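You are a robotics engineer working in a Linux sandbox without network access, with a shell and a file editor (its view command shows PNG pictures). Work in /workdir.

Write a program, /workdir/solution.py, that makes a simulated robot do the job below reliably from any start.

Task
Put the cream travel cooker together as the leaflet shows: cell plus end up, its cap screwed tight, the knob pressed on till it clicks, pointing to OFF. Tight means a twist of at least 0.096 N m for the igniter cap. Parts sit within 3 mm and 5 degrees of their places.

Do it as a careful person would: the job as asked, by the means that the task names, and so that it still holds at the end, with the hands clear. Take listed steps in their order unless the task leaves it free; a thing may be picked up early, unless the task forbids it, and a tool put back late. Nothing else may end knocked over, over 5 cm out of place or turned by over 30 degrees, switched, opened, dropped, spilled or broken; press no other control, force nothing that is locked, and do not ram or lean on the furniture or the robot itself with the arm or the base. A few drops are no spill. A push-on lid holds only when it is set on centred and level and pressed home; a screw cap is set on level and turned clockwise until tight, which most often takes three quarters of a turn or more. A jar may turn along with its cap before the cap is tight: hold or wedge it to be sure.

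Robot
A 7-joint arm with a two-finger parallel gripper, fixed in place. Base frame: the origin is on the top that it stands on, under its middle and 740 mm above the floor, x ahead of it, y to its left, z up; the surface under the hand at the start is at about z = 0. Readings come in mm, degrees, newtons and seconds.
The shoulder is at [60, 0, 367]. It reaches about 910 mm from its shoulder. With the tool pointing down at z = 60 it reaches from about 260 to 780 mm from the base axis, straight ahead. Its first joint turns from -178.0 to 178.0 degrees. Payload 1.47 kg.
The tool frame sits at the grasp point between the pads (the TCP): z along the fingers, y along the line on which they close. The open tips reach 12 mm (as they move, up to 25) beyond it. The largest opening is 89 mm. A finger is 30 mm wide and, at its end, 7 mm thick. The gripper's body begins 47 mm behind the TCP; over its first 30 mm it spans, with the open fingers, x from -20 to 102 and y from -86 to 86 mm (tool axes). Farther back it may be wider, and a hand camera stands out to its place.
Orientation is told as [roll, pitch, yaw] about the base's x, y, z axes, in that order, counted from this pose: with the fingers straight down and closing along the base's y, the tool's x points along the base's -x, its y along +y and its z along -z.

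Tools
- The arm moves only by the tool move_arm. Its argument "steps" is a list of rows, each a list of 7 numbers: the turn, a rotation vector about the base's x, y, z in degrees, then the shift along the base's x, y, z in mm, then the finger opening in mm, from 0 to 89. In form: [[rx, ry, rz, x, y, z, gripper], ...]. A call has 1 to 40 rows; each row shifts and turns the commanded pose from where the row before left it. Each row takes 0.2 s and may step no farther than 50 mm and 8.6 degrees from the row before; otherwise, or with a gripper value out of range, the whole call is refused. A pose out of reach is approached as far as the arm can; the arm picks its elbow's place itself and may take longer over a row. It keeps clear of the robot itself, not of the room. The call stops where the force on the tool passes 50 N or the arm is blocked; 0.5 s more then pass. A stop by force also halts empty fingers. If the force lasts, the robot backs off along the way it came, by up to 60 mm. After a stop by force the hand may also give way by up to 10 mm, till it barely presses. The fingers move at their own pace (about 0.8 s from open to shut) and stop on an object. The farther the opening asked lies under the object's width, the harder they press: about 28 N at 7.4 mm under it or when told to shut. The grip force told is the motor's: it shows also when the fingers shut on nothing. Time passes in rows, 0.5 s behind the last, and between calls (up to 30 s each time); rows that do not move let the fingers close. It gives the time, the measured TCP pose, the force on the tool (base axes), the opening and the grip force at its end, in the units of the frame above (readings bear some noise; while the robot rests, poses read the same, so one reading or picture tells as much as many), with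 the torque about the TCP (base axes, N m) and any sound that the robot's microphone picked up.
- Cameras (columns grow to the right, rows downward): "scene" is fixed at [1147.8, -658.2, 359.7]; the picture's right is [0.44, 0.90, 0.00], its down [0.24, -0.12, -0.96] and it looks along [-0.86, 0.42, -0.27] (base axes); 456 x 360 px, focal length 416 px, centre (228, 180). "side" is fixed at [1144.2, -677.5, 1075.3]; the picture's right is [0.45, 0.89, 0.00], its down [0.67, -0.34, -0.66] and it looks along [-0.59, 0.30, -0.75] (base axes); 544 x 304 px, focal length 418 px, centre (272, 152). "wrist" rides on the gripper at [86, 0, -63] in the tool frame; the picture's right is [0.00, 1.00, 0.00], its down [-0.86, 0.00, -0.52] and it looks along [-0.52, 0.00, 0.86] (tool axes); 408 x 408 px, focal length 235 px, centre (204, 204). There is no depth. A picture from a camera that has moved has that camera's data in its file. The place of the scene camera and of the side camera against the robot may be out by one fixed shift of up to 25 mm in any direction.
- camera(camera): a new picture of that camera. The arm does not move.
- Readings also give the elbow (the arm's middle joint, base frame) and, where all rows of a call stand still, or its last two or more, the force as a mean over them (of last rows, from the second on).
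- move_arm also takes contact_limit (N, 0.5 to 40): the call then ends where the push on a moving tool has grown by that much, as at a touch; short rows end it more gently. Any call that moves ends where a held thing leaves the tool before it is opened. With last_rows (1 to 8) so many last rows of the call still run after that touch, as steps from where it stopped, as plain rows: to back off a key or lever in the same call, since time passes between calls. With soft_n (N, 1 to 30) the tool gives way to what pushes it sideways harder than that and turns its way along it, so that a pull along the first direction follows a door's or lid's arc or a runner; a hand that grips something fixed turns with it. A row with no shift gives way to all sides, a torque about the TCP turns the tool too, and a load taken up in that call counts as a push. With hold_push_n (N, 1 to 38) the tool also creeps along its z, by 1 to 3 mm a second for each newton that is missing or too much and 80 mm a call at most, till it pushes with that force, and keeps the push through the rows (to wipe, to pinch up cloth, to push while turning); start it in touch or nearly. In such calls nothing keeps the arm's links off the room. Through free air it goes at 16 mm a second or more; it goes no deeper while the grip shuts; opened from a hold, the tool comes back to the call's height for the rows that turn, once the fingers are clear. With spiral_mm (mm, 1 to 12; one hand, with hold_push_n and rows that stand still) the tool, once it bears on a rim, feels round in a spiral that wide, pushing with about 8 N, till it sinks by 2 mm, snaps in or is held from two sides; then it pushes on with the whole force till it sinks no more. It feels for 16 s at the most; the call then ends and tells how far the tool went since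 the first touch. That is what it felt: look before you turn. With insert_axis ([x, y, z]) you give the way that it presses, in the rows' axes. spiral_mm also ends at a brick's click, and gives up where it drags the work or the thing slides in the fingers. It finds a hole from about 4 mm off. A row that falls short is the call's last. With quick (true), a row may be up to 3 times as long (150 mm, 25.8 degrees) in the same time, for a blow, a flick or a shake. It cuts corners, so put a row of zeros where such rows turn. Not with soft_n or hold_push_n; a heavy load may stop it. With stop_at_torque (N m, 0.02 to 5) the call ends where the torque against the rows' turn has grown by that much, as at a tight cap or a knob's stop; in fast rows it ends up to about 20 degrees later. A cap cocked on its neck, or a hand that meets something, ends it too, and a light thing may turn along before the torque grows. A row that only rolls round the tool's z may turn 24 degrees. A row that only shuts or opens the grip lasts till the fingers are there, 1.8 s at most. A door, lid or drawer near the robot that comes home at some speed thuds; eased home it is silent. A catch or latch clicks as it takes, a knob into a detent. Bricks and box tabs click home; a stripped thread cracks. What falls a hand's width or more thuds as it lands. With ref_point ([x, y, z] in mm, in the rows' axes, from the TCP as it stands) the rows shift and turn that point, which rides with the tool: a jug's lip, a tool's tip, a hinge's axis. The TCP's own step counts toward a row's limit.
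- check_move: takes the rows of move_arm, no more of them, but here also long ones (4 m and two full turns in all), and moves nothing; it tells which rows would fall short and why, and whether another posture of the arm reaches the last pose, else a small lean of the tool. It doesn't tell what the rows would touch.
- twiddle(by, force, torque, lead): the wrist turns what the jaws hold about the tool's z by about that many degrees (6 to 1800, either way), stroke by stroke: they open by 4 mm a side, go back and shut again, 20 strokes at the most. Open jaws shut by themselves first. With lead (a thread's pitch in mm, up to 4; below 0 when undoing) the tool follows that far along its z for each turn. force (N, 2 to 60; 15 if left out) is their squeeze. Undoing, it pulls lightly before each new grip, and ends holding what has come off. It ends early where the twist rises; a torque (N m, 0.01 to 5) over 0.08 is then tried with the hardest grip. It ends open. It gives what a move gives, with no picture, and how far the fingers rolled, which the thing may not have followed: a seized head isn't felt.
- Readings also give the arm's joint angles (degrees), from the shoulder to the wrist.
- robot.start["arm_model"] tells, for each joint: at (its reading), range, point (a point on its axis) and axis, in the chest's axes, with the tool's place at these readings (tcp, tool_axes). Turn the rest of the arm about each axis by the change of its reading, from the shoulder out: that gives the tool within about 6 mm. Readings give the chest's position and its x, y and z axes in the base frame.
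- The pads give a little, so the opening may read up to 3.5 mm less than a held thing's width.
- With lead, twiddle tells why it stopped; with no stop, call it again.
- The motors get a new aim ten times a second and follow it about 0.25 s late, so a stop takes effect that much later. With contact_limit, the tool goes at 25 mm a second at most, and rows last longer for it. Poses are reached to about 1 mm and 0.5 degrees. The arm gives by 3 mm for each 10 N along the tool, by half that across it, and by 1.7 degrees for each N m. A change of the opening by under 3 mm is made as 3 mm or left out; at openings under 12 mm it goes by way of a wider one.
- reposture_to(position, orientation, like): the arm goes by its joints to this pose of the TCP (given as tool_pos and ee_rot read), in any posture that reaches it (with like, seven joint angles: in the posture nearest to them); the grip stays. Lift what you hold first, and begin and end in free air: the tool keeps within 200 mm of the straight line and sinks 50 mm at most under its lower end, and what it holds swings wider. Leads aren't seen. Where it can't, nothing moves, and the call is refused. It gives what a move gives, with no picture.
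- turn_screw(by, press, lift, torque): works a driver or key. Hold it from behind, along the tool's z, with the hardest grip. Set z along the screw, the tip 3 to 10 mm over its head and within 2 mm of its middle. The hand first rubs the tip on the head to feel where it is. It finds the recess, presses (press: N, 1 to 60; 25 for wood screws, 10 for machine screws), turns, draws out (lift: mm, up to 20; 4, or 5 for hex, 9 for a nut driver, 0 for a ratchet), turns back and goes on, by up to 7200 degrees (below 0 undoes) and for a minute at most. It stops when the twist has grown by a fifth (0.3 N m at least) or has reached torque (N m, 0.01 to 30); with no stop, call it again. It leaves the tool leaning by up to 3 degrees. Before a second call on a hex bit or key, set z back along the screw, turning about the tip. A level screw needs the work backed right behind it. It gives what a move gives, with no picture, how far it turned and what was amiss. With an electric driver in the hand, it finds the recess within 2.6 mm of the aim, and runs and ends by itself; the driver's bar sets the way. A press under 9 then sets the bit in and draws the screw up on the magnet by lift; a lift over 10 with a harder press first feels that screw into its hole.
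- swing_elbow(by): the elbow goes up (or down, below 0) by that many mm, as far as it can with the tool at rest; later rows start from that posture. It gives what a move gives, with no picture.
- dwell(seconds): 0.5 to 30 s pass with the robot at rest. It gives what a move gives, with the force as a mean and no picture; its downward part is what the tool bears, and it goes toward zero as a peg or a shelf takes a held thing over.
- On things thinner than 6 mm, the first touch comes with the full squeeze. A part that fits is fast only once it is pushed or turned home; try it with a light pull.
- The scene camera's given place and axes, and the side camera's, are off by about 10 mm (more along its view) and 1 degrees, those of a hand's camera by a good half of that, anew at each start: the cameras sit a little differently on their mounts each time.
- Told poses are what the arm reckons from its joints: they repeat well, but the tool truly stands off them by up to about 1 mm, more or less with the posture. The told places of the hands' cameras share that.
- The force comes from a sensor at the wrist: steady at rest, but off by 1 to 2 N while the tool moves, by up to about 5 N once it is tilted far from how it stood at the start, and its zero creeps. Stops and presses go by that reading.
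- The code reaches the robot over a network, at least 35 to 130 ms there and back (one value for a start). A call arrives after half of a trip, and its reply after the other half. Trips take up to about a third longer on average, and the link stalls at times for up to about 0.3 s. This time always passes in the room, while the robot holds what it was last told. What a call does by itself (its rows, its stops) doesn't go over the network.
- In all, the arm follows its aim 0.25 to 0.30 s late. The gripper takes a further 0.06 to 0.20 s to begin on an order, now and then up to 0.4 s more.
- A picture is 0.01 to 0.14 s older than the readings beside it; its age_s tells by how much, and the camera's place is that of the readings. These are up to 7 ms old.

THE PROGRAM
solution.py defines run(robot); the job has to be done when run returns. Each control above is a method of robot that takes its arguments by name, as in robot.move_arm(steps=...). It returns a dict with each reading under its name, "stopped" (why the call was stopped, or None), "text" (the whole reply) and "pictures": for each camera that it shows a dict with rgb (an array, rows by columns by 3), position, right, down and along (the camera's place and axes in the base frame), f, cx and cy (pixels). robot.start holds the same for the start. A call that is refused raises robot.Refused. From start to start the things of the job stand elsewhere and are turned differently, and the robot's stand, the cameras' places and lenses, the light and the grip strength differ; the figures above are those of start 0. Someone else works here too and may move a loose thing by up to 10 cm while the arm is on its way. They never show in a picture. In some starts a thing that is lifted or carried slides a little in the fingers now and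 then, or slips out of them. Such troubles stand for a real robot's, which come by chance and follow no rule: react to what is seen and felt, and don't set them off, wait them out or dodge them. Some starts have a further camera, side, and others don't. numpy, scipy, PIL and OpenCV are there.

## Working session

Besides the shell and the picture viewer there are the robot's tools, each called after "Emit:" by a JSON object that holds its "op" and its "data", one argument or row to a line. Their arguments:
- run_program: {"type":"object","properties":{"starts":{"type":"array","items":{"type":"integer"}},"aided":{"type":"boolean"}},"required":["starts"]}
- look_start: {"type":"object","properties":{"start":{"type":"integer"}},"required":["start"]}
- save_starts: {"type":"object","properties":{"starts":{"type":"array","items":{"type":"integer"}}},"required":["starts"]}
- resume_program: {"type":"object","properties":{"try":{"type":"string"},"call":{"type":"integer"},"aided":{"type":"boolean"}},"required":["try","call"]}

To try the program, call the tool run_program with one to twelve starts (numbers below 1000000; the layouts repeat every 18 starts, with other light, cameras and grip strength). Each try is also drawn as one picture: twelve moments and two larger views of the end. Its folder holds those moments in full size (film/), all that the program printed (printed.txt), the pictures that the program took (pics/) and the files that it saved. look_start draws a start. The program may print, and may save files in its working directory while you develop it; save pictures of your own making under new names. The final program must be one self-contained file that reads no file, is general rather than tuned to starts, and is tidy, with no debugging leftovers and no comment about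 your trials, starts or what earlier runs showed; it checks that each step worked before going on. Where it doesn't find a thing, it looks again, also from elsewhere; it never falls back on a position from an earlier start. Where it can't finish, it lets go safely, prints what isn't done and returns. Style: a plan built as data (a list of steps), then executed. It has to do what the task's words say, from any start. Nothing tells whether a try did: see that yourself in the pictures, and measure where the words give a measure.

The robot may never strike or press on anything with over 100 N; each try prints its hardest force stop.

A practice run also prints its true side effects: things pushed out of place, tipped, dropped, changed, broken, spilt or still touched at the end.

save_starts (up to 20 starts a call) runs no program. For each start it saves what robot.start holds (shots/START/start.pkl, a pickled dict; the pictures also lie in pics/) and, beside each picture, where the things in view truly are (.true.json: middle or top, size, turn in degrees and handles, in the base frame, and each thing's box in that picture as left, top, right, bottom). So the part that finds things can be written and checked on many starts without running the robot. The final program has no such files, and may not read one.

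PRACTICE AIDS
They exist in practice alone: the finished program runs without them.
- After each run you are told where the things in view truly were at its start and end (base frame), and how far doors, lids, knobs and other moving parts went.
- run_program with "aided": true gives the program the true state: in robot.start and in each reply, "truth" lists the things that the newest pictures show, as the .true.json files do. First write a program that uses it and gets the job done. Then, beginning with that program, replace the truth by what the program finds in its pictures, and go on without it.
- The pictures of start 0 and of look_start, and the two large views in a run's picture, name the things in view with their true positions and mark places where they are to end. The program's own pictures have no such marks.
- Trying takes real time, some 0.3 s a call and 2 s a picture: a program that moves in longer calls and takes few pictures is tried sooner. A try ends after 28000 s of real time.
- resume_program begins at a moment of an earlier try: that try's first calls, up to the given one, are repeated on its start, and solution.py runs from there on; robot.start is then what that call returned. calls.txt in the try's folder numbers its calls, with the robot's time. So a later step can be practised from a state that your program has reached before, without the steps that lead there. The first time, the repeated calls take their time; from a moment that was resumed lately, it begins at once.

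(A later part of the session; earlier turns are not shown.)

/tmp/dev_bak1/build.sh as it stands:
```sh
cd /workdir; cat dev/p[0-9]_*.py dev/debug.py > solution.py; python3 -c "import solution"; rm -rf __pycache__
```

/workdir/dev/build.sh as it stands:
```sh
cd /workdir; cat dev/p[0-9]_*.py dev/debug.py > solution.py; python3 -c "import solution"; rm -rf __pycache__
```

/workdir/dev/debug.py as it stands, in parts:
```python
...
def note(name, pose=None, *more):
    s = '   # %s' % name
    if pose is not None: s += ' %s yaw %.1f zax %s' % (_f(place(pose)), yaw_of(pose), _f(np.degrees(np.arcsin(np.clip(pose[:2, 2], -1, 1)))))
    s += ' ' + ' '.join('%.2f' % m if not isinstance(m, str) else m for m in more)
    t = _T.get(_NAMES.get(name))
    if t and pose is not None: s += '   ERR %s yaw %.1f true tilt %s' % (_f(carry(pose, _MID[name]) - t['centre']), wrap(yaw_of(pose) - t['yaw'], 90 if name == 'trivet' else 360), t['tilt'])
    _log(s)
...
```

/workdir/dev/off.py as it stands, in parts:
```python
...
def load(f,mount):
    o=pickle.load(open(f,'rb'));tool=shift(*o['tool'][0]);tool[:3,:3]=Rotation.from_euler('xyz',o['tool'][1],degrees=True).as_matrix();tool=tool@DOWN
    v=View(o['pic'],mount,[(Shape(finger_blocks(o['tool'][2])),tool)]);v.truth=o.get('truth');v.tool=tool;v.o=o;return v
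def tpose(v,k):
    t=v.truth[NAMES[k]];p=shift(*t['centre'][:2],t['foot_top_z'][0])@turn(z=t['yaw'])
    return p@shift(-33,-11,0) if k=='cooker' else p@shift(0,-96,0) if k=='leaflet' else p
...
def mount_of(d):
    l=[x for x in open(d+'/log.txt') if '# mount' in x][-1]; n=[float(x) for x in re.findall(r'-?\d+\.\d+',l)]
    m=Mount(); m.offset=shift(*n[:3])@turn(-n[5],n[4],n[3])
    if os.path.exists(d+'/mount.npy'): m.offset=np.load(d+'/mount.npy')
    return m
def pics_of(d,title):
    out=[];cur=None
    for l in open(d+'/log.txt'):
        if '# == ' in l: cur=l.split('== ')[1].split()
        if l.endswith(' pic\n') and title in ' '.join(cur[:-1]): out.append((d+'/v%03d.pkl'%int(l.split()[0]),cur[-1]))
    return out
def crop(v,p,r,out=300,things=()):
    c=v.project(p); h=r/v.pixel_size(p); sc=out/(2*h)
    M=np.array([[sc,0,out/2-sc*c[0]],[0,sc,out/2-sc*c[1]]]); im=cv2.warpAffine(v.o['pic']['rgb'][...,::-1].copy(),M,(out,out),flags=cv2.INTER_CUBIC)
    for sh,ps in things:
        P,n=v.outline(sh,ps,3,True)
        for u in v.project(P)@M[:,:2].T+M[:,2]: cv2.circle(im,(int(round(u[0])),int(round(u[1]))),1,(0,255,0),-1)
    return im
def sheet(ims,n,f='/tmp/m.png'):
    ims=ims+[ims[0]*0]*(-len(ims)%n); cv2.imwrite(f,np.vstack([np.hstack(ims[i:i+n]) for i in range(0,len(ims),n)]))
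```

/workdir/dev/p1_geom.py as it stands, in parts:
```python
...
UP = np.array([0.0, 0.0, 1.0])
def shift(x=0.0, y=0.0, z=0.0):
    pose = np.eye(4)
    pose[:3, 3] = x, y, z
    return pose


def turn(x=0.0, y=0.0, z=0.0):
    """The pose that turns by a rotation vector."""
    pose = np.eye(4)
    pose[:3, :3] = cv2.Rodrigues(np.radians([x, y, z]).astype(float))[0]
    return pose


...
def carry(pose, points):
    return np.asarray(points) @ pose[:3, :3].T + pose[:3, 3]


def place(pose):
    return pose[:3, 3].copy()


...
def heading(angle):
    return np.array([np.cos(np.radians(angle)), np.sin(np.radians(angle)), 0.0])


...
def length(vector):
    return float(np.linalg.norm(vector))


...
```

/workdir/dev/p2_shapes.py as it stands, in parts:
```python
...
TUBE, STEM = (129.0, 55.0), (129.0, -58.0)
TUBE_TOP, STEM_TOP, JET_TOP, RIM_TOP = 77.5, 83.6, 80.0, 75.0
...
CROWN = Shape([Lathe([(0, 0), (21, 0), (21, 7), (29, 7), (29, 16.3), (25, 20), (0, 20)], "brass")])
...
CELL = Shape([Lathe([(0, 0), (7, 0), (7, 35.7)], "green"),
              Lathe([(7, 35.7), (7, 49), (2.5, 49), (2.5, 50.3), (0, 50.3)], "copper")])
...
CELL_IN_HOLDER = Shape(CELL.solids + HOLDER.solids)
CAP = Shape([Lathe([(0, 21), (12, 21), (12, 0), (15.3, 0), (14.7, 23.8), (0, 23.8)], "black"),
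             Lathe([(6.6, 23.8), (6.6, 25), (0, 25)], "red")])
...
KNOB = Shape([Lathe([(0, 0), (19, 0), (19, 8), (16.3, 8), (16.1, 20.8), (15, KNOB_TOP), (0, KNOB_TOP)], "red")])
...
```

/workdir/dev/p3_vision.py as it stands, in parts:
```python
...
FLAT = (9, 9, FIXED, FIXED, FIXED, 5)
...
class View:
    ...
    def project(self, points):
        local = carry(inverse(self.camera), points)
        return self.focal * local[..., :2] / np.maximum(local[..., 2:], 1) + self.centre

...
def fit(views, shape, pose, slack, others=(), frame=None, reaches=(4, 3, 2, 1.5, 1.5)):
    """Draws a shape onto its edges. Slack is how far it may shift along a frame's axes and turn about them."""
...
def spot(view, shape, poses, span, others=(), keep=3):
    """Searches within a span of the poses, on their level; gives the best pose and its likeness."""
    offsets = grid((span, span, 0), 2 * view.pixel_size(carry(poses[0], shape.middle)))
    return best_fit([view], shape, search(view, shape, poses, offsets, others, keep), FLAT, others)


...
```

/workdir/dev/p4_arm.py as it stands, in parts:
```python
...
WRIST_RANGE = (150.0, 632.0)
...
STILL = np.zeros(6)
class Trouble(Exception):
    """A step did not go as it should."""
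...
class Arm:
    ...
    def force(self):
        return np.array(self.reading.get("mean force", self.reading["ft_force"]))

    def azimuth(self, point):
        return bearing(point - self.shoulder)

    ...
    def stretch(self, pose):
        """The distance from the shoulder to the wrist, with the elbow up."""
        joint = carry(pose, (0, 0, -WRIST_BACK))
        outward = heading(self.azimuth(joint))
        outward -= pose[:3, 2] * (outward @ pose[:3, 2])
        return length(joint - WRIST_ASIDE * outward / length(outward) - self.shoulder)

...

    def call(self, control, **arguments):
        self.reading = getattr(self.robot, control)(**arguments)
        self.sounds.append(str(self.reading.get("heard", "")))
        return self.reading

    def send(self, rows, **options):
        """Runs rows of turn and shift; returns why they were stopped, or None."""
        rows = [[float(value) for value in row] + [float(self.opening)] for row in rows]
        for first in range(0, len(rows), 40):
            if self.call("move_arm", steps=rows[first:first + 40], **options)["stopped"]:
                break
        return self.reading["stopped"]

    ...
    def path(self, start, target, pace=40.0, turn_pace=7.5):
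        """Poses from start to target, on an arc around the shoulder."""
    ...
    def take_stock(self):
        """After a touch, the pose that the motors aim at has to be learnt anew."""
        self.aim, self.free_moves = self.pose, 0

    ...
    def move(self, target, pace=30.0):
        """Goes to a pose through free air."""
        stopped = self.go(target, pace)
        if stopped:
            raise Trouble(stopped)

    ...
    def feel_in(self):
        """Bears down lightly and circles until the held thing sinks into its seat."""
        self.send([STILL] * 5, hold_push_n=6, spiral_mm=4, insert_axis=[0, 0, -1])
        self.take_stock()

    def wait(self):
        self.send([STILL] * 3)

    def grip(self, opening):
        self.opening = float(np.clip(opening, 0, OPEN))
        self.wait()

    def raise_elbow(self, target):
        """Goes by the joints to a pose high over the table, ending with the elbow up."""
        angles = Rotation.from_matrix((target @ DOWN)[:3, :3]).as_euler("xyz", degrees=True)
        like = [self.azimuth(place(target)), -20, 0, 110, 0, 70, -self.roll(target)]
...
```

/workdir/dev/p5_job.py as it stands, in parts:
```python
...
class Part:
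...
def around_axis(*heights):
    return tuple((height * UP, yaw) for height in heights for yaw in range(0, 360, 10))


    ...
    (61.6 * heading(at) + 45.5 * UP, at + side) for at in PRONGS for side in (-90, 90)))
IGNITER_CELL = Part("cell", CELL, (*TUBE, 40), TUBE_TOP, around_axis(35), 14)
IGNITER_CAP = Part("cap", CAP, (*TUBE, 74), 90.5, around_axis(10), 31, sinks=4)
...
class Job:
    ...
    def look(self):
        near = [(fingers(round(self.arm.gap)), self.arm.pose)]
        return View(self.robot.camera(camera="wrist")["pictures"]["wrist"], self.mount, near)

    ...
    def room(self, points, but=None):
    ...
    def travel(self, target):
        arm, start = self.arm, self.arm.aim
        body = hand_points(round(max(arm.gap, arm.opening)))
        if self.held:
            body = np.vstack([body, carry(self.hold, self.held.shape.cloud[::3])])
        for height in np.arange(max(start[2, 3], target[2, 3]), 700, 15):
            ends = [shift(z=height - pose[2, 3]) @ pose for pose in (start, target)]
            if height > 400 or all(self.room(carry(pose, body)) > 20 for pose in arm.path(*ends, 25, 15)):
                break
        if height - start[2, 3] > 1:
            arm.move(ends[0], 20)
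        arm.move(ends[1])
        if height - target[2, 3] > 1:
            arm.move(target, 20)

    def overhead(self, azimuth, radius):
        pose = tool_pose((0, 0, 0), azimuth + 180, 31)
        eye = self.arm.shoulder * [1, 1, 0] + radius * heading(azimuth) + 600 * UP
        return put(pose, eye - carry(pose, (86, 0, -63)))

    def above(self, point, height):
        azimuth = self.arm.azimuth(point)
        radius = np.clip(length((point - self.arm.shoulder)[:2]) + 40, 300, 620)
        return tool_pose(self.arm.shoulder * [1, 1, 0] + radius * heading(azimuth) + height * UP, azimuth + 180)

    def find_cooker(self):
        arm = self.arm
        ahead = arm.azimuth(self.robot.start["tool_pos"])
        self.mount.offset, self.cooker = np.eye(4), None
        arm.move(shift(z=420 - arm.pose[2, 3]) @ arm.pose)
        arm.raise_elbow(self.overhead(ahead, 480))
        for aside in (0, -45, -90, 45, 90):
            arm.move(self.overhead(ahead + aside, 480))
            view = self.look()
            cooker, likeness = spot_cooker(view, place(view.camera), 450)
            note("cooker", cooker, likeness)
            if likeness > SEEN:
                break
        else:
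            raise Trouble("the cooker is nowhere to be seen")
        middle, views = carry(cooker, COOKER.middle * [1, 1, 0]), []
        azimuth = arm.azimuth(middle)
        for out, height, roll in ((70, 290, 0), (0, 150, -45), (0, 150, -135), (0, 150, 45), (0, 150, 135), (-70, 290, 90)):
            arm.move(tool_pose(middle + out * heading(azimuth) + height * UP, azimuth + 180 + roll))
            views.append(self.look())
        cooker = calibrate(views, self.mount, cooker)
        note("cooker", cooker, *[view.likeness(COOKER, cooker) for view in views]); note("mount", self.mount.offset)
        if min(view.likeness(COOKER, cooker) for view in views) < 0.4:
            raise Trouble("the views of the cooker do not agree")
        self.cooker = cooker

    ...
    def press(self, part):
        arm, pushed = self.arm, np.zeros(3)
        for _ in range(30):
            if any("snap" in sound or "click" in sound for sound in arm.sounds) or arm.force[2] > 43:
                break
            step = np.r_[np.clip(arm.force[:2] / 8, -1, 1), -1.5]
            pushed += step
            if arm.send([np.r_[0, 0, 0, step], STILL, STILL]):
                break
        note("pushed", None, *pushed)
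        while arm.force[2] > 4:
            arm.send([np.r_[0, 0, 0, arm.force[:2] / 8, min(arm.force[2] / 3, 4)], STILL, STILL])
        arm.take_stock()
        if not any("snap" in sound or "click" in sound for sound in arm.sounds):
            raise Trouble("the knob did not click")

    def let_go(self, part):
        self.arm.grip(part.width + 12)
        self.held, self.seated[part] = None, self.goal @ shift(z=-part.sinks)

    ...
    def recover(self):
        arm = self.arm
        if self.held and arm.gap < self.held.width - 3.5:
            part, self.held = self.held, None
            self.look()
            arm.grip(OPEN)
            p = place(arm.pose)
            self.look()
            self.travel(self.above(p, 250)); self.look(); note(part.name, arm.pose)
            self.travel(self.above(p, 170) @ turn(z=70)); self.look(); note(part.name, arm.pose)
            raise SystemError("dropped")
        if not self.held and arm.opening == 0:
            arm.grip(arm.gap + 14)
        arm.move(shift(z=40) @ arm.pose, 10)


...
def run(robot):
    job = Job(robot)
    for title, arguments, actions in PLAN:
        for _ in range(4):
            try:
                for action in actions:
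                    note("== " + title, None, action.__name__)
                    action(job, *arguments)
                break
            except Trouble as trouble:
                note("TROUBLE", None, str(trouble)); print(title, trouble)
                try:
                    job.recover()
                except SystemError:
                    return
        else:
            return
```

```bash
cd /workdir && python3 - <<'E'
import re
p='dev/p5_job.py'; s=open(p).read()
s=s.replace('''Part("cell", CELL, (*TUBE, 40), TUBE_TOP, around_axis(35), 14)''','''Part("cell", CELL, (*TUBE, 46), TUBE_TOP, around_axis(33), 14, sinks=6)''')
a=s.index("        for height in np.arange(max(start[2, 3]"); b=s.index("    def overhead")
s=s[:a]+'''        for height in np.arange(min(start[2, 3], target[2, 3]), 700, 15):
            ends = [arm.drawn_in(shift(z=max(height - pose[2, 3], 0)) @ pose) for pose in (start, target)]
            if height > 400 or all(self.room(carry(pose, body)) > 20 for pose in arm.path(*ends, 25, 15)):
                break
        if height > start[2, 3] + 1:
            arm.move(ends[0], 20)
        if height > target[2, 3] + 1:
            arm.move(ends[1])
        arm.move(target)

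'''+s[b:]
a=s.index("        arm, pushed = self.arm, np.zeros(3)"); b=s.index("    def let_go")
s=s[:a]+'''        arm = self.arm
        for _ in range(30):
            if arm.heard("snap", "click") or arm.force[2] > 43:
                break
            arm.nudge(np.r_[np.clip(arm.force[:2] / 6, -1.5, 1.5), -1.5])
        arm.ease()
        if not arm.heard("snap", "click"):
            raise Trouble("the knob did not click")

'''+s[b:]
s=s.replace('''                except SystemError:
                    return''','''                except SystemError:
                    return
                except Trouble as trouble:
                    note("TROUBLE", None, str(trouble))''')
s=s.replace('''            self.travel(self.above(p, 170) @ turn(z=70)); self.look(); note(part.name, arm.pose)
''','''            self.travel(self.above(p, 190) @ turn(z=80)); self.look(); note(part.name, arm.pose)
            self.travel(self.above(p, 190) @ turn(z=-80)); self.look(); note(part.name, arm.pose)
''')
open(p,'w').write(s)
p='dev/p4_arm.py'; s=open(p).read()
s=s.replace('''    def call(self, control''','''    def drawn_in(self, pose):
        """The pose, brought nearer on its level if the arm is too short for it."""
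        inward = shift(*-5 * heading(self.azimuth(place(pose))))
        for _ in range(60):
            if self.stretch(pose) > WRIST_RANGE[1]:
                pose = inward @ pose
        return pose

    def heard(self, *words):
        return any(word in sound for word in words for sound in self.sounds)

    def call(self, control''')
s=s.replace('''insert_axis=[0, 0, -1])
        self.take_stock()
''','''insert_axis=[0, 0, -1])
        self.ease()

    def nudge(self, step):
        self.send([np.r_[0, 0, 0, step], STILL, STILL])

    def ease(self):
        """Gives way to the force on the tool until the arm no longer strains."""
        for _ in range(15):
            if length(self.force) > 3:
                self.nudge(np.clip(self.force / 3, -4, 4))
        self.take_stock()
''')
open(p,'w').write(s)
E
sh dev/build.sh; grep -n "mean force\|heard" dev/*.py | head; python3 - <<'E'
import pickle
o=pickle.load(open('/workdir/shots/0/start.pkl','rb'));print(o.keys())
E
```

```text
dev/p4_arm.py:47:        return np.array(self.reading.get("mean force", self.reading["ft_force"]))
dev/p4_arm.py:75:    def heard(self, *words):
dev/p4_arm.py:80:        self.sounds.append(str(self.reading.get("heard", "")))
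dev/p5_job.py:302:            if arm.heard("snap", "click") or arm.force[2] > 43:
dev/p5_job.py:306:        if not arm.heard("snap", "click"):
dict_keys(['stopped', 'text', 'time', 'tool_pos', 'ee_rot', 'ft_force', 'wrist_torque', 'finger_gap', 'grasp_force', 'joint angles', 'elbow', 'chest position', 'chest axes', 'pictures', 'arm_model'])
```

Emit:
{"op": "run_program", "data": {
  "starts": [0,3,4,5,6,7,8,9],
  "aided": true
}}

```text
start 0: the program ran to its end; ended at 495 s after 245 calls; force stops 0; side effects: none; picture: runs/014_start0/film.png
truly, at the start (base frame, mm): cream travel cooker middle [316.0, -312.0, 42.0], turned -7.0 degrees; steel spill bowl middle [561.0, -279.0, 21.0], turned 1.0 degrees; grey burner middle [697.0, -256.0, 27.0], turned -130.0 degrees; brass flame crown middle [674.0, -341.0, 14.0], turned 1.0 degrees; black trivet middle [8.0, -337.0, 35.0], turned 27.0 degrees; igniter cell middle [524.0, -402.0, 33.0], turned 1.0 degrees; igniter cap middle [606.0, -416.0, 16.0], turned 91.0 degrees; red gas knob middle [667.0, -409.0, 15.0], turned 51.0 degrees; cooker leaflet middle [493.0, 10.0, 133.0], turned 14.0 degrees; second draining tray middle [602.0, -326.0, 6.0], turned 1.0 degrees
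truly, at the end (base frame, mm): cream travel cooker middle [316.0, -312.0, 42.0], turned -7.0 degrees; steel spill bowl middle [282.0, -319.0, 71.0], turned -25.0 degrees; grey burner middle [283.0, -319.0, 77.0], turned -163.0 degrees; brass flame crown middle [283.0, -320.0, 103.0], turned -82.0 degrees; black trivet middle [282.0, -320.0, 101.0], turned 82.0 degrees; igniter cell middle [418.0, -281.0, 65.0], turned 16.0 degrees; igniter cap middle [417.0, -281.0, 82.0], turned 126.0 degrees; red gas knob middle [402.0, -393.0, 83.0], turned -9.0 degrees; cell holder middle [524.0, -402.0, 15.0], turned 1.0 degrees; second draining tray middle [602.0, -326.0, 6.0], turned 1.0 degrees; cooker leaflet middle [493.0, 10.0, 133.0], turned 14.0 degrees; first draining tray middle [7.0, -337.0, 6.0], turned 15.0 degrees
bowl the bowl has moved
knob the knob does not go into its seat
knob the knob does not go into its seat
knob the knob does not go into its seat

start 3: the program ran to its end; ended at 213 s after 110 calls; force stops 0; side effects: none; picture: runs/014_start3/film.png
truly, at the start (base frame, mm): cream travel cooker middle [618.0, -66.0, 42.0], turned 46.0 degrees; steel spill bowl middle [351.0, 24.0, 21.0], turned 142.0 degrees; grey burner middle [247.0, 78.0, 27.0], turned 142.0 degrees; brass flame crown middle [301.0, 143.0, 14.0], turned 142.0 degrees; black trivet middle [795.0, -305.0, 35.0], turned 136.0 degrees; igniter cell middle [457.0, 98.0, 33.0], turned 142.0 degrees; igniter cap middle [405.0, 139.0, 16.0], turned 142.0 degrees; red gas knob middle [349.0, 192.0, 15.0], turned -168.0 degrees; cell holder middle [457.0, 98.0, 15.0], turned 142.0 degrees; second draining tray middle [349.0, 87.0, 6.0], turned 142.0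 degrees
truly, at the end (base frame, mm): cream travel cooker middle [618.0, -66.0, 42.0], turned 46.0 degrees; steel spill bowl middle [603.0, -97.0, 71.0], turned 128.0 degrees; grey burner middle [603.0, -98.0, 77.0], turned 113.0 degrees; brass flame crown middle [603.0, -98.0, 103.0], turned 142.0 degrees; black trivet middle [794.0, -305.0, 35.0], turned 136.0 degrees; igniter cell middle [456.0, 98.0, 33.0], turned 142.0 degrees; igniter cap middle [404.0, 139.0, 16.0], turned 142.0 degrees; red gas knob middle [349.0, 192.0, 15.0], turned -168.0 degrees; first draining tray middle [795.0, -305.0, 6.0], turned 124.0 degrees; cooker leaflet middle [371.0, -382.0, 133.0], turned 125.0 degrees; cell holder middle [456.0, 98.0, 15.0], turned 142.0 degrees
trivet stopped in row 5: the held thing left the tool; the commanded pose is now the measured one

start 4: the program ran to its end; ended at 384 s after 196 calls; force stops 0; side effects: none; picture: runs/014_start4/film.png
truly, at the start (base frame, mm): cream travel cooker middle [568.0, -105.0, 42.0], turned 141.0 degrees; steel spill bowl middle [355.0, 24.0, 21.0], turned 138.0 degrees; grey burner middle [243.0, 103.0, 27.0], turned 158.0 degrees; brass flame crown middle [314.0, 146.0, 14.0], turned 138.0 degrees; black trivet middle [806.0, -320.0, 35.0], turned 130.0 degrees; igniter cell middle [466.0, 89.0, 33.0], turned 138.0 degrees; igniter cap middle [446.0, 149.0, 16.0], turned -85.0 degrees; red gas knob middle [386.0, 121.0, 15.0], turned 51.0 degrees; cooker leaflet middle [363.0, -342.0, 133.0], turned 131.0 degrees; second draining tray middle [357.0, 86.0, 6.0], turned 138.0 degrees; cell holder middle [465.0, 89.0, 15.0], turned 138.0 degrees
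truly, at the end (base frame, mm): cream travel cooker middle [568.0, -105.0, 42.0], turned 141.0 degrees; steel spill bowl middle [601.0, -117.0, 71.0], turned 114.0 degrees; grey burner middle [601.0, -117.0, 77.0], turned 119.0 degrees; brass flame crown middle [601.0, -117.0, 103.0], turned 143.0 degrees; black trivet middle [601.0, -117.0, 101.0], turned 141.0 degrees; igniter cell middle [466.0, -78.0, 65.0], turned 121.0 degrees; igniter cap middle [466.0, -78.0, 82.0], turned -43.0 degrees; red gas knob middle [538.0, 9.0, 83.0], turned 141.0 degrees; cell holder middle [465.0, 89.0, 15.0], turned 138.0 degrees; second draining tray middle [357.0, 86.0, 6.0], turned 138.0 degrees; cooker leaflet middle [363.0, -342.0, 133.0], turned 131.0 degrees

start 5: the program ran to its end; ended at 416 s after 202 calls; force stops 0; side effects: none; picture: runs/014_start5/film.png
truly, at the start (base frame, mm): cream travel cooker middle [580.0, -105.0, 42.0], turned 130.0 degrees; steel spill bowl middle [326.0, 3.0, 21.0], turned 134.0 degrees; grey burner middle [230.0, 70.0, 27.0], turned 134.0 degrees; brass flame crown middle [293.0, 127.0, 14.0], turned 134.0 degrees; black trivet middle [775.0, -363.0, 35.0], turned 158.0 degrees; igniter cell middle [440.0, 62.0, 33.0], turned 134.0 degrees; igniter cap middle [406.0, 130.0, 16.0], turned -61.0 degrees; red gas knob middle [346.0, 170.0, 15.0], turned -176.0 degrees; cell holder middle [440.0, 62.0, 15.0], turned 134.0 degrees; cooker leaflet middle [329.0, -280.0, 133.0], turned 134.0 degrees; second draining tray middle [332.0, 65.0, 6.0], turned 134.0 degrees
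truly, at the end (base frame, mm): cream travel cooker middle [580.0, -105.0, 42.0], turned 130.0 degrees; steel spill bowl middle [611.0, -124.0, 71.0], turned 115.0 degrees; grey burner middle [610.0, -124.0, 77.0], turned 99.0 degrees; brass flame crown middle [611.0, -124.0, 103.0], turned 144.0 degrees; black trivet middle [610.0, -123.0, 101.0], turned -140.0 degrees; igniter cell middle [485.0, -60.0, 65.0], turned 120.0 degrees; igniter cap middle [485.0, -60.0, 82.0], turned -104.0 degrees; red gas knob middle [572.0, 13.0, 83.0], turned 132.0 degrees; cell holder middle [440.0, 62.0, 15.0], turned 134.0 degrees; second draining tray middle [332.0, 65.0, 6.0], turned 134.0 degrees; cooker leaflet middle [329.0, -280.0, 133.0], turned 134.0 degrees
knob the knob has moved

start 6: the program ran to its end; ended at 118 s after 54 calls; force stops 0; side effects: none; picture: runs/014_start6/film.png
truly, at the start (base frame, mm): cream travel cooker middle [311.0, -275.0, 42.0], turned 88.0 degrees; steel spill bowl middle [266.0, -26.0, 21.0], turned 86.0 degrees; grey burner middle [253.0, 91.0, 27.0], turned 86.0 degrees; brass flame crown middle [334.0, 96.0, 14.0], turned -103.0 degrees; black trivet middle [323.0, -605.0, 35.0], turned 102.0 degrees; igniter cell middle [387.0, -72.0, 33.0], turned 86.0 degrees; igniter cap middle [412.0, 10.0, 16.0], turned 15.0 degrees; red gas knob middle [424.0, 95.0, 15.0], turned 157.0 degrees; cooker leaflet middle [28.0, -394.0, 133.0], turned 86.0 degrees
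truly, at the end (base frame, mm): cream travel cooker middle [311.0, -275.0, 42.0], turned 88.0 degrees; steel spill bowl middle [310.0, -17.0, 21.0], turned 77.0 degrees; grey burner middle [253.0, 91.0, 27.0], turned 86.0 degrees; brass flame crown middle [334.0, 96.0, 14.0], turned -103.0 degrees; black trivet middle [323.0, -605.0, 35.0], turned 102.0 degrees; igniter cell middle [387.0, -72.0, 33.0], turned 86.0 degrees; igniter cap middle [412.0, 10.0, 16.0], turned 15.0 degrees; red gas knob middle [424.0, 95.0, 15.0], turned 157.0 degrees; cell holder middle [387.0, -72.0, 15.0], turned 86.0 degrees; second draining tray middle [317.0, 11.0, 6.0], turned 86.0 degrees
bowl the fingers met something beside the bowl
bowl stopped in row 5: the held thing left the tool; the commanded pose is now the measured one

start 7: the program ran to its end; ended at 439 s after 202 calls; force stops 0; side effects: none; picture: runs/014_start7/film.png
truly, at the start (base frame, mm): cream travel cooker middle [328.0, -419.0, 42.0], turned 91.0 degrees; steel spill bowl middle [279.0, -180.0, 21.0], turned 94.0 degrees; grey burner middle [249.0, -67.0, 27.0], turned 94.0 degrees; brass flame crown middle [334.0, -64.0, 14.0], turned 94.0 degrees; black trivet middle [298.0, -728.0, 35.0], turned 118.0 degrees; igniter cell middle [404.0, -209.0, 33.0], turned 94.0 degrees; igniter cap middle [406.0, -136.0, 16.0], turned -7.0 degrees; red gas knob middle [405.0, -43.0, 15.0], turned -124.0 degrees; cooker leaflet middle [1.0, -546.0, 133.0], turned 82.0 degrees; cell holder middle [404.0, -209.0, 15.0], turned 94.0 degrees; first draining tray middle [298.0, -728.0, 6.0], turned 106.0 degrees; second draining tray middle [324.0, -137.0, 6.0], turned 94.0 degrees
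truly, at the end (base frame, mm): cream travel cooker middle [328.0, -419.0, 42.0], turned 91.0 degrees; steel spill bowl middle [340.0, -452.0, 71.0], turned 65.0 degrees; grey burner middle [340.0, -452.0, 77.0], turned 48.0 degrees; brass flame crown middle [340.0, -453.0, 103.0], turned 140.0 degrees; black trivet middle [339.0, -453.0, 101.0], turned -179.0 degrees; igniter cell middle [281.0, -324.0, 65.0], turned 68.0 degrees; igniter cap middle [281.0, -324.0, 82.0], turned -97.0 degrees; red gas knob middle [394.0, -321.0, 83.0], turned 91.0 degrees; cell holder middle [403.0, -212.0, 15.0], turned 95.0 degrees; second draining tray middle [324.0, -137.0, 6.0], turned 94.0 degrees

start 8: the program ran to its end; ended at 405 s after 200 calls; force stops 0; side effects: none; picture: runs/014_start8/film.png
truly, at the start (base frame, mm): cream travel cooker middle [600.0, -46.0, 42.0], turned -135.0 degrees; steel spill bowl middle [348.0, 9.0, 21.0], turned 134.0 degrees; grey burner middle [234.0, 92.0, 27.0], turned 45.0 degrees; brass flame crown middle [316.0, 134.0, 14.0], turned 134.0 degrees; black trivet middle [749.0, -346.0, 35.0], turned 136.0 degrees; igniter cell middle [463.0, 66.0, 33.0], turned 134.0 degrees; igniter cap middle [417.0, 114.0, 16.0], turned 134.0 degrees; red gas knob middle [370.0, 175.0, 15.0], turned -176.0 degrees; cell holder middle [463.0, 66.0, 15.0], turned 134.0 degrees; second draining tray middle [355.0, 71.0, 6.0], turned 134.0 degrees
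truly, at the end (base frame, mm): cream travel cooker middle [600.0, -46.0, 42.0], turned -135.0 degrees; steel spill bowl middle [615.0, -15.0, 71.0], turned 118.0 degrees; grey burner middle [616.0, -15.0, 77.0], turned 15.0 degrees; brass flame crown middle [617.0, -15.0, 103.0], turned 149.0 degrees; black trivet middle [617.0, -15.0, 101.0], turned -135.0 degrees; igniter cell middle [563.0, -145.0, 65.0], turned 105.0 degrees; igniter cap middle [563.0, -145.0, 82.0], turned 103.0 degrees; red gas knob middle [483.0, -65.0, 83.0], turned -134.0 degrees; cell holder middle [463.0, 66.0, 15.0], turned 134.0 degrees; second draining tray middle [355.0, 71.0, 6.0], turned 134.0 degrees; cooker leaflet middle [320.0, -345.0, 133.0], turned 145.0 degrees; first draining tray middle [749.0, -346.0, 6.0], turned 124.0 degrees

start 9: the program ran to its end; ended at 173 s after 88 calls; force stops 0; side effects: none; picture: runs/014_start9/film.png
truly, at the start (base frame, mm): cream travel cooker middle [328.0, -422.0, 42.0], turned 176.0 degrees; steel spill bowl middle [237.0, -176.0, 21.0], turned 92.0 degrees; grey burner middle [211.0, -61.0, 27.0], turned 92.0 degrees; brass flame crown middle [296.0, -62.0, 14.0], turned 92.0 degrees; black trivet middle [320.0, -732.0, 35.0], turned 98.0 degrees; igniter cell middle [361.0, -209.0, 33.0], turned 92.0 degrees; igniter cap middle [334.0, -123.0, 16.0], turned 10.0 degrees; red gas knob middle [381.0, -64.0, 15.0], turned 119.0 degrees; cell holder middle [361.0, -209.0, 15.0], turned 92.0 degrees; second draining tray middle [284.0, -134.0, 6.0], turned 92.0 degrees
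truly, at the end (base frame, mm): cream travel cooker middle [328.0, -422.0, 42.0], turned 176.0 degrees; steel spill bowl middle [362.0, -414.0, 71.0], turned 73.0 degrees; grey burner middle [362.0, -414.0, 77.0], turned 58.0 degrees; brass flame crown middle [296.0, -61.0, 14.0], turned 93.0 degrees; black trivet middle [320.0, -732.0, 35.0], turned 98.0 degrees; igniter cell middle [361.0, -209.0, 33.0], turned 92.0 degrees; igniter cap middle [334.0, -123.0, 16.0], turned 10.0 degrees; red gas knob middle [381.0, -64.0, 15.0], turned 119.0 degrees; second draining tray middle [284.0, -134.0, 6.0], turned 92.0 degrees; cell holder middle [361.0, -209.0, 15.0], turned 92.0 degrees
crown stopped in row 5: the held thing left the tool; the commanded pose is now the measured one
```

```bash
cd /workdir; for s in 3 6 9; do echo "=== $s"; grep -v "pic$" runs/014_start$s/log.txt | grep -B4 -A4 "left the tool" | cut -c1-200 | head -9; done; echo; grep -v "pic$" runs/014_start0/log.txt | sed -n '/== knob pick/,$p' | grep -v "# cooker\|# grasp" | cut -c1-200 | sed -n '8,62p'
```

```text
=== 3
   # trivet [793.2 -305.5 3.7] yaw 46.4 zax [0.0 0.0] 0.74   ERR [-1.8 -0.5 -0.3] yaw 0.4 true tilt 0
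99 t198 3x[0 0 0 0] g0  -> [783.6 -243.8 76.2] [-0.1 22.1 -178.8] F[-1.5 0.4 0.4] T[-0.35 -0.05 -0.17] gap 49.6/28 q [18 61 -19] el427 
   # hold [-19.8 61.7 70.1] yaw -47.4 zax [22.1 -0.1] 0.72
   # trivet [793.0 -305.2 3.7] yaw 46.5 zax [0.0 0.0]    ERR [-2.0 -0.2 -0.3] yaw 0.5 true tilt 0
101 t200 7x[0 0 0 35] g0  -> [783.6 -244.1 106.5] [-0.4 22.1 -179.0] F[-0.6 0.4 -0.4] T[-0.06 -0.12 -0.03] gap 28.8/2 q [19 63 -18] el446 !! stopped in row 5: the held thing left the tool; the command
   # TROUBLE stopped in row 5: the held thing left the tool; the commanded pose is now the measured one
103 t202 3x[0 0 0 0] g89  -> [783.6 -244.1 106.9] [-0.4 22.0 -179.0] F[-0.6 0.4 -0.4] T[-0.06 -0.12 -0.02] gap 88.8/0 q [19 63 -18] el446 
105 t204 9x[-19 -136 46 144] g89  -> [646.6 -197.2 249.9] [0.0 -0.2 161.6] F[-0.1 -0.1 -0.1] T[0.01 -0.04 -0.01] gap 88.8/0 q [13 84 4] el583 
   # trivet [646.6 -197.2 249.9] yaw -18.4 zax [-0.2 0.1]    ERR [-147.5 107.8 183.9] yaw 25.6 true tilt 0
=== 6
   # hold [-0.7 58.6 46.0] yaw -15.0 zax [0.3 -0.4] 0.70
   # bowl [264.5 -25.7 39.8] yaw -0.1 zax [0.5 0.3]    ERR [-1.4 -0.6 0.8] yaw -86.1 true tilt 0
   # == bowl seat
44 t104 6x[0 0 0 60] g0  -> [280.6 31.0 145.5] [0.0 -0.1 164.9] F[0.3 -0.1 -0.9] T[0.04 0.03 0.00] gap 4.8/26 q [28 177 6] el644 
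45 t105 16x[-32 83 -301 16] g0  -> [340.8 -42.1 150.7] [-0.4 -0.1 154.6] F[-0.1 0.2 0.0] T[-0.03 0.00 -0.01] gap 0.0/21 q [24 166 7] el662 !! stopped in row 5: the held thing left the tool; the comman
   # TROUBLE stopped in row 5: the held thing left the tool; the commanded pose is now the measured one
47 t108 3x[0 0 0 0] g89  -> [341.1 -42.4 150.5] [-0.4 -0.1 154.5] F[0.1 0.2 0.1] T[-0.03 0.03 0.00] gap 88.8/0 q [24 166 7] el662 
49 t109 6x[17 40 -6 99] g89  -> [380.4 -48.5 249.6] [0.1 0.2 171.3] F[0.3 0.1 0.0] T[-0.03 0.05 0.00] gap 88.8/0 q [18 153 -7] el655 
   # bowl [380.4 -48.5 249.6] yaw -8.7 zax [0.2 -0.1]    ERR [70.5 -31.5 211.6] yaw -85.7 true tilt 0
=== 9
   # crown [295.9 -62.7 3.4] yaw -0.0 zax [-0.0 -0.0] 0.70   ERR [-0.1 -0.7 -0.6] yaw -92.0 true tilt 0
77 t158 3x[0 0 0 0] g0  -> [295.8 -63.0 28.8] [0.1 0.0 109.8] F[0.1 0.1 -0.1] T[-0.02 0.00 -0.01] gap 57.6/28 q [-20 166 92] el622 
   # hold [-0.1 0.7 25.4] yaw -70.2 zax [0.0 0.1] 0.69
   # crown [295.1 -63.1 3.4] yaw -0.0 zax [-0.0 -0.0]    ERR [0.1 -1.1 -0.6] yaw -92.0 true tilt 0
79 t159 7x[0 0 0 35] g0  -> [296.3 -62.5 57.5] [0.2 0.1 109.9] F[-0.3 0.7 -0.3] T[-0.09 -0.03 -0.01] gap 0.0/2 q [2 169 86] el646 !! stopped in row 5: the held thing left the tool; the commanded pose 
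   # TROUBLE stopped in row 5: the held thing left the tool; the commanded pose is now the measured one
81 t161 3x[0 0 0 0] g89  -> [296.2 -62.7 57.5] [0.2 0.1 109.9] F[0.1 0.3 -0.5] T[-0.05 0.03 -0.01] gap 88.8/0 q [2 169 86] el646 
83 t164 10x[55 54 -15 192] g89  -> [349.8 -77.0 250.6] [-0.1 0.2 165.2] F[0.2 0.2 -0.4] T[-0.04 0.05 0.00] gap 88.8/0 q [20 157 -10] el645 
   # crown [349.8 -77.0 250.6] yaw -14.8 zax [0.2 0.0]    ERR [53.8 -16.0 226.6] yaw -107.8 true tilt 0

177 t385 13x[-0 -0 0 -50] g50 {'contact_limit': 5} -> [664.6 -404.9 40.9] [0.2 7.8 120.7] F[0.1 -0.5 0.0] T[0.08 0.02 -0.01] gap 50.2/0 q [-11 51 24] el402 
   # knob [666.3 -407.1 4.0] yaw 50.5 zax [-0.0 0.0] 0.62   ERR [-0.7 1.9 -0.0] yaw -0.5 true tilt 0
179 t387 3x[0 0 0 0] g0  -> [664.6 -405.0 41.1] [0.2 7.8 120.7] F[-0.1 -0.6 0.1] T[0.07 -0.01 -0.01] gap 32.7/28 q [-11 51 24] el402 
   # hold [-2.4 0.3 37.1] yaw -109.9 zax [7.8 0.2] 0.58
   # knob [665.6 -407.5 4.0] yaw 50.8 zax [-0.0 0.0]    ERR [-1.4 1.5 -0.0] yaw 0.8 true tilt 0
181 t390 7x[0 0 0 35] g0  -> [664.6 -405.0 75.8] [0.2 7.8 120.7] F[0.0 -0.5 0.0] T[0.08 0.01 -0.02] gap 32.7/27 q [-12 54 24] el426 
   # hold [-1.6 0.1 33.8] yaw -118.1 zax [26.0 -0.3] 0.64
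   # knob [665.9 -407.8 42.1] yaw 60.1 zax [9.6 -15.4]    ERR [0.8 -1.7 2.6] yaw 10.1 true tilt 0
   # == knob seat
183 t393 12x[-68 -254 23 74] g0  -> [409.8 -381.5 150.5] [-0.7 26.2 51.9] F[-0.2 -0.3 -0.3] T[0.03 0.00 -0.02] gap 32.7/28 q [-51 120 90] el580 
   # hold [0.4 0.2 30.1] yaw -101.7 zax [36.0 -0.3] 0.73
   # knob [401.5 -392.4 123.7] yaw -23.8 zax [-6.2 -7.5]    ERR [-2.7 -1.8 7.5] yaw -4.8 true tilt 18
185 t396 6x[16 -2 6 -34] g0  -> [408.3 -375.6 117.7] [-0.4 36.0 68.2] F[-1.5 1.8 4.8] T[0.06 0.06 -0.05] gap 32.7/28 q [-54 128 89] el554 
   # hold [0.5 0.4 31.1] yaw -105.9 zax [31.3 -0.8] 0.70
   # knob [401.2 -392.9 92.8] yaw -3.7 zax [2.1 4.2]    ERR [-1.4 -1.1 6.8] yaw 0.3 true tilt 28
187 t397 3x[-4 1 -2 -2] g0  -> [408.2 -377.9 118.6] [-1.2 31.9 63.9] F[-3.5 2.9 12.2] T[0.00 0.20 -0.09] gap 32.7/28 q [-51 126 88] el564 
188 t399 18x[0 0 1 -23] g0 {'contact_limit': 3} -> [407.9 -378.2 118.7] [-1.2 31.4 63.8] F[-0.2 0.2 1.2] T[0.03 0.05 -0.04] gap 32.7/28 q [-51 126 87] el566 !! stopped in row 2: TOUCH
   # proud [400.8 -393.3 92.4] yaw -7.6 zax [-0.2 0.2] 19.37
189 t405 5x[0 0 0 0] g0 {'hold_push_n': 6, 'spiral_mm': 4, 'insert_axis': [0, 0, -1]} -> [409.6 -377.2 112.8] [-0.6 31.2 64.2] F[0.3 -0.1 -0.3] T[0.06 -0.01 -0.02] gap 32.7/28 q [-50 126 87] el562 !! 
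190 t407 3x[0 0 0 2] g0  -> [409.3 -377.1 114.9] [-0.5 31.3 64.2] F[0.2 -0.1 -0.5] T[0.02 0.03 -0.04] gap 32.7/28 q [-50 126 87] el563 
   # proud [402.0 -392.0 88.5] yaw -7.5 zax [0.3 -0.2] 15.54
   # TROUBLE the knob does not go into its seat
191 t409 7x[0 0 0 40] g0  -> [409.5 -376.7 154.6] [-0.5 31.3 64.2] F[0.3 -0.2 -0.2] T[0.02 0.06 -0.04] gap 32.7/28 q [-56 126 86] el583 
   # == knob pick
   # == knob seat
192 t410 3x[0 -1 -1 -10] g0  -> [408.0 -377.6 144.8] [-1.1 31.3 63.9] F[0.1 -0.2 0.1] T[0.05 0.02 -0.02] gap 32.7/28 q [-55 127 86] el579 
   # hold [1.1 0.3 29.5] yaw -107.1 zax [34.7 -0.7] 0.75
   # knob [401.0 -392.3 120.2] yaw -5.4 zax [-1.6 -3.0]    ERR [-2.3 -1.9 8.2] yaw 1.6 true tilt 20
194 t412 5x[-2 1 1 -30] g0  -> [410.0 -376.5 115.3] [-0.9 34.6 62.1] F[1.2 0.8 0.2] T[0.10 -0.02 -0.02] gap 32.7/28 q [-53 125 91] el551 
   # hold [0.7 0.3 29.6] yaw -103.8 zax [34.9 -0.9] 0.73
   # knob [402.0 -391.9 91.3] yaw -11.3 zax [0.0 -0.3]    ERR [-1.0 -2.0 8.3] yaw -2.3 true tilt 20
196 t414 3x[4 -1 0 -4] g0  -> [408.7 -376.4 111.6] [-0.9 35.0 65.9] F[0.3 0.3 1.1] T[0.04 -0.01 -0.01] gap 32.7/28 q [-53 127 89] el551 
197 t415 15x[-0 -0 0 -19] g0 {'contact_limit': 3} -> [408.7 -376.4 111.6] [-0.9 35.0 65.9] F[0.2 -0.5 0.5] T[0.05 -0.01 -0.01] gap 32.7/28 q [-53 127 89] el551 !! stopped in row 3: TOUCH
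   # proud [401.6 -392.4 87.8] yaw -7.5 zax [0.2 0.0] 14.77
198 t432 5x[0 0 0 0] g0 {'hold_push_n': 6, 'spiral_mm': 4, 'insert_axis': [0, 0, -1]} -> [407.1 -378.7 107.6] [-3.3 34.9 61.8] F[1.7 -2.3 6.0] T[0.08 0.02 0.02] gap 32.7/28 q [-53 127 90] el546 !! the
199 t434 3x[0 -0 -0 2] g0  -> [407.0 -378.7 107.6] [-3.5 34.9 61.7] F[1.5 -3.1 2.0] T[0.10 0.02 0.02] gap 32.7/28 q [-53 127 90] el546 
200 t435 3x[0 0 -1 1] g0  -> [407.0 -378.7 107.6] [-3.5 34.9 61.7] F[1.4 -3.2 2.0] T[0.10 0.00 0.02] gap 32.7/28 q [-53 127 91] el546 
201 t436 3x[0 0 -1 1] g0  -> [407.1 -378.7 107.6] [-3.4 34.9 61.7] F[0.6 -0.9 0.6] T[0.06 -0.02 -0.01] gap 32.7/28 q [-53 127 90] el546 
   # proud [400.1 -394.7 83.8] yaw -10.3 zax [-1.7 0.9] 10.77
   # TROUBLE the knob does not go into its seat
202 t438 6x[0 0 0 40] g0  -> [407.0 -378.8 147.4] [-2.8 34.9 62.1] F[0.0 -0.4 -0.3] T[0.03 0.02 -0.03] gap 32.7/28 q [-58 128 89] el568 
   # == knob pick
   # == knob seat
203 t439 3x[3 1 2 -5] g0  -> [408.7 -376.3 142.5] [-1.3 34.9 65.4] F[-0.1 -0.7 0.1] T[0.09 -0.01 -0.03] gap 32.7/28 q [-57 128 87] el567 
   # hold [-4.6 0.5 30.0] yaw -104.9 zax [42.2 -0.6] 0.71
   # knob [403.2 -388.6 115.2] yaw -4.6 zax [-3.4 -6.5]    ERR [-1.4 0.2 5.1] yaw -0.6 true tilt 4
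205 t441 5x[-3 0 -1 -26] g0  -> [408.9 -377.4 116.7] [-0.8 42.2 62.7] F[0.2 -0.2 -0.3] T[0.03 0.03 -0.03] gap 32.7/28 q [-57 125 95] el523 
   # hold [-5.5 0.9 31.3] yaw -105.2 zax [41.4 -0.5] 0.72
   # knob [400.7 -392.3 89.8] yaw -7.2 zax [0.3 0.8]    ERR [-1.2 0.8 3.8] yaw 0.8 true tilt 11
207 t443 3x[-0 0 -0 -2] g0  -> [409.2 -377.3 115.0] [-0.7 41.6 62.7] F[0.2 0.1 0.4] T[0.10 0.03 -0.05] gap 32.7/28 q [-57 125 95] el524 
208 t444 15x[-0 -0 -0 -19] g0 {'contact_limit': 3} -> [409.6 -377.4 114.8] [-0.8 41.7 62.7] F[0.0 -0.2 0.4] T[0.08 0.00 -0.02] gap 32.7/29 q [-57 125 95] el524 !! stopped in row 3: TOUCH
   # proud [401.5 -392.1 87.8] yaw -7.2 zax [0.1 0.3] 14.79
209 t447 5x[0 0 0 0] g0 {'hold_push_n': 6, 'spiral_mm': 4, 'insert_axis': [0, 0, -1]} -> [409.8 -376.6 108.9] [-1.2 41.2 61.6] F[1.0 -0.6 0.5] T[0.06 0.02 -0.04] gap 32.7/27 q [-56 125 95] el522 !! th
210 t448 3x[0 0 0 1] g0  -> [409.6 -376.3 109.8] [-1.1 41.2 61.7] F[0.0 0.0 -0.1] T[0.03 0.01 -0.01] gap 32.7/28 q [-56 125 95] el522 
   # proud [401.5 -390.7 82.6] yaw -8.0 zax [-0.4 -0.0] 9.64
```

```bash
cd /workdir && cat > /tmp/a.py <<'E'
exec(open('/workdir/dev/off.py').read())
ims=[]
for d in ['runs/014_start0','runs/014_start4','runs/014_start7']:
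    m=mount_of(d); ps=pics_of(d,'knob')
    pk=[f for f,a in ps if a=='pick']; se=[f for f,a in ps if a=='seat']
    for f in [pk[-2],pk[-1]]:
        v=load(f,m); p=tpose(v,'knob')
        ims.append(crop(v,carry(p,[0,0,11]),30,330)); ims.append(crop(v,carry(p,[0,0,11]),30,330,[(KNOB,fit([v],KNOB,p,FLAT))]))
sheet(ims,4)
E
python3 /tmp/a.py
```

```text
(no output)
```

View /tmp/m.png

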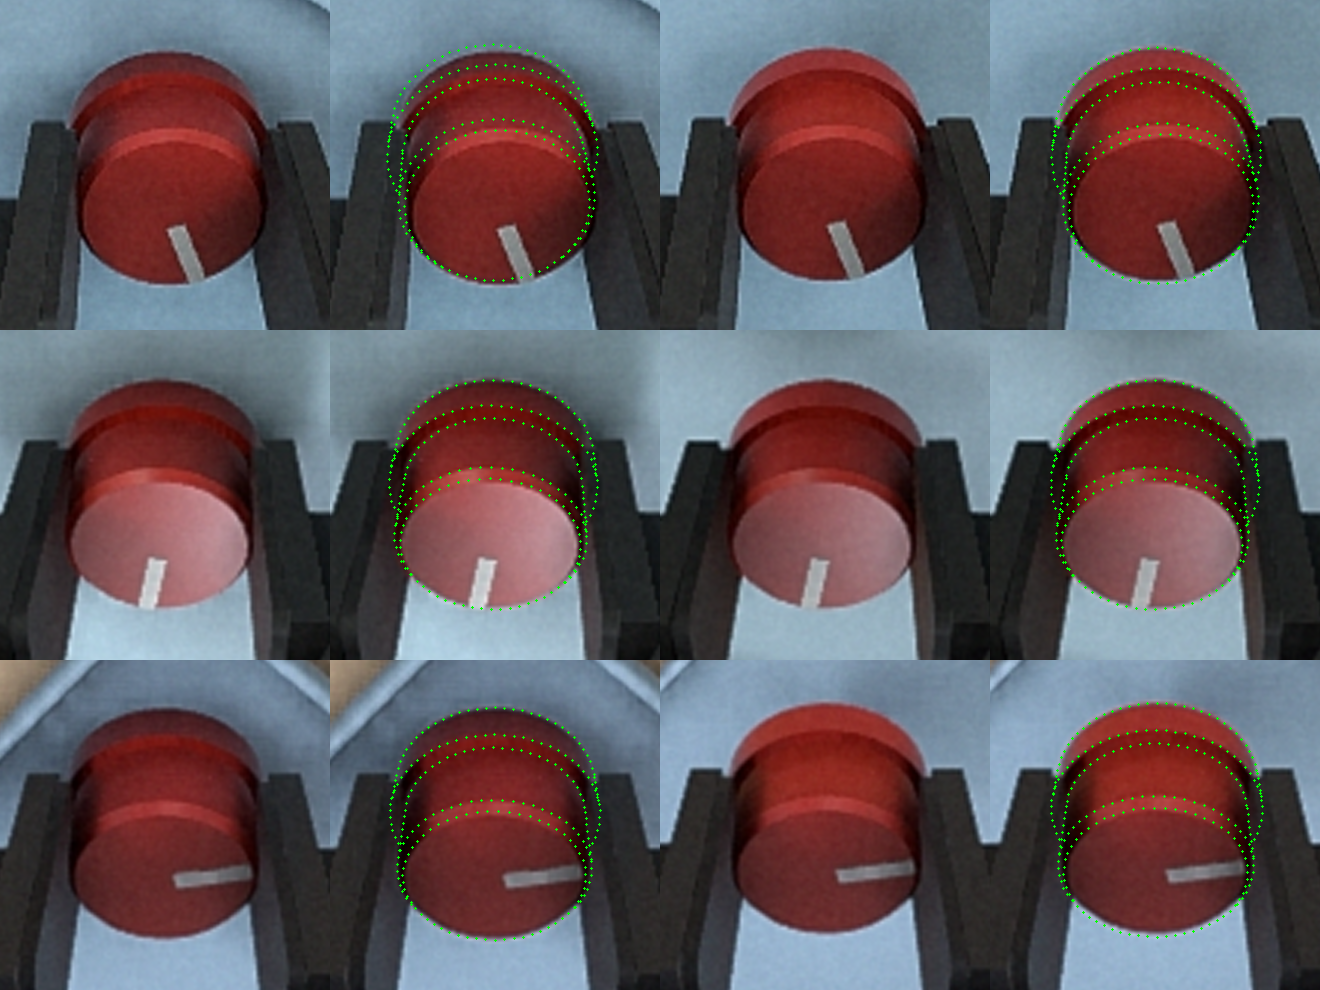

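```bash
cd /workdir && cat > /tmp/b.py <<'E'
exec(open('/workdir/dev/off.py').read())
dirs=sorted(glob.glob('runs/013_start[12]')+glob.glob('runs/014_*'))
ims=[]
for name,shape,lev,rr,zz in [('knob',KNOB,4,(12,22),(-2,25)),('cell',CELL_IN_HOLDER,8,(1,11),(27,54)),('cap',CAP,4,(8,18),(-1,26)),('crown',CROWN,4,(21,31),(-2,25))]:
    R=np.arange(rr[0],rr[1],.1); Z=np.arange(zz[0],zz[1],.1); acc=np.zeros((len(Z),len(R))); cnt=acc.copy()
    ang=np.radians(np.arange(0,360,6)); u=np.c_[np.cos(ang),np.sin(ang),0*ang]
    for d in dirs:
        m=mount_of(d); pk=[f for f,a in pics_of(d,name) if a=='pick']
        if len(pk)<5 or 'left the tool' in open(d+'/log.txt').read(): continue
        for f in pk[-4:-2]:
            v=load(f,m); p=tpose(v,name); p[2,3]=lev
            p,q=spot(v,shape,[p],6)
            gx,gy=cv2.Sobel(v.image,-1,1,0)/8,cv2.Sobel(v.image,-1,0,1)/8
            for k in range(len(u)):
                P=carry(p,R[None,:,None]*u[k]+Z[:,None,None]*UP); px=v.project(P).astype(np.float32)
                t=v.project(P[len(Z)//2,len(R)//2]+.1*p[:3,:3]@np.cross(UP,u[k]))-v.project(P[len(Z)//2,len(R)//2]); t/=length(t)
                g=np.linalg.norm(cv2.remap(gx*t[1]-gy*t[0],px,None,cv2.INTER_CUBIC),axis=2)
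                acc+=g/(g+12)
    acc=(acc-acc.min())/(acc.max()-acc.min())
    im=cv2.resize(cv2.applyColorMap((255*acc**1.5).astype(np.uint8),cv2.COLORMAP_TURBO),None,fx=3,fy=3)
    for s in shape.solids:
        for r,z in s.profile: cv2.circle(im,(int((r-rr[0])*30+1),int((z-zz[0])*30+1)),4,(255,255,255),1)
    pk=np.argwhere((acc==cv2.dilate(acc,np.ones((9,9))))&(acc>.5)); print(name,[(round(R[j],1),round(Z[i],1),round(acc[i,j],2)) for i,j in pk])
    ims.append(im[::-1][:810,:300])
sheet(ims,4)
E
python3 /tmp/b.py 2>&1 | sed 's/np.float64//g'
```

```text
knob [((18.9), (-0.1), (0.66)), ((19.2), (0.6), (0.66)), ((19.6), (1.6), (0.66)), ((19.1), (8.2), (0.66)), ((18.6), (15.9), (0.55)), ((16.0), (20.8), (1.0)), ((14.6), (22.5), (0.88))]
cell [((7.4), (36.4), (0.73)), ((7.5), (42.2), (0.55)), ((3.2), (44.2), (0.52)), ((1.0), (47.5), (0.75)), ((7.0), (48.9), (0.99)), ((2.4), (50.4), (1.0)), ((1.0), (52.5), (0.59)), ((1.0), (53.8), (0.63))]
cap [((15.4), (-0.1), (0.64)), ((14.5), (24.0), (1.0)), ((8.0), (24.4), (0.76))]
crown [((28.9), (16.4), (0.94)), ((25.0), (19.8), (1.0))]
```

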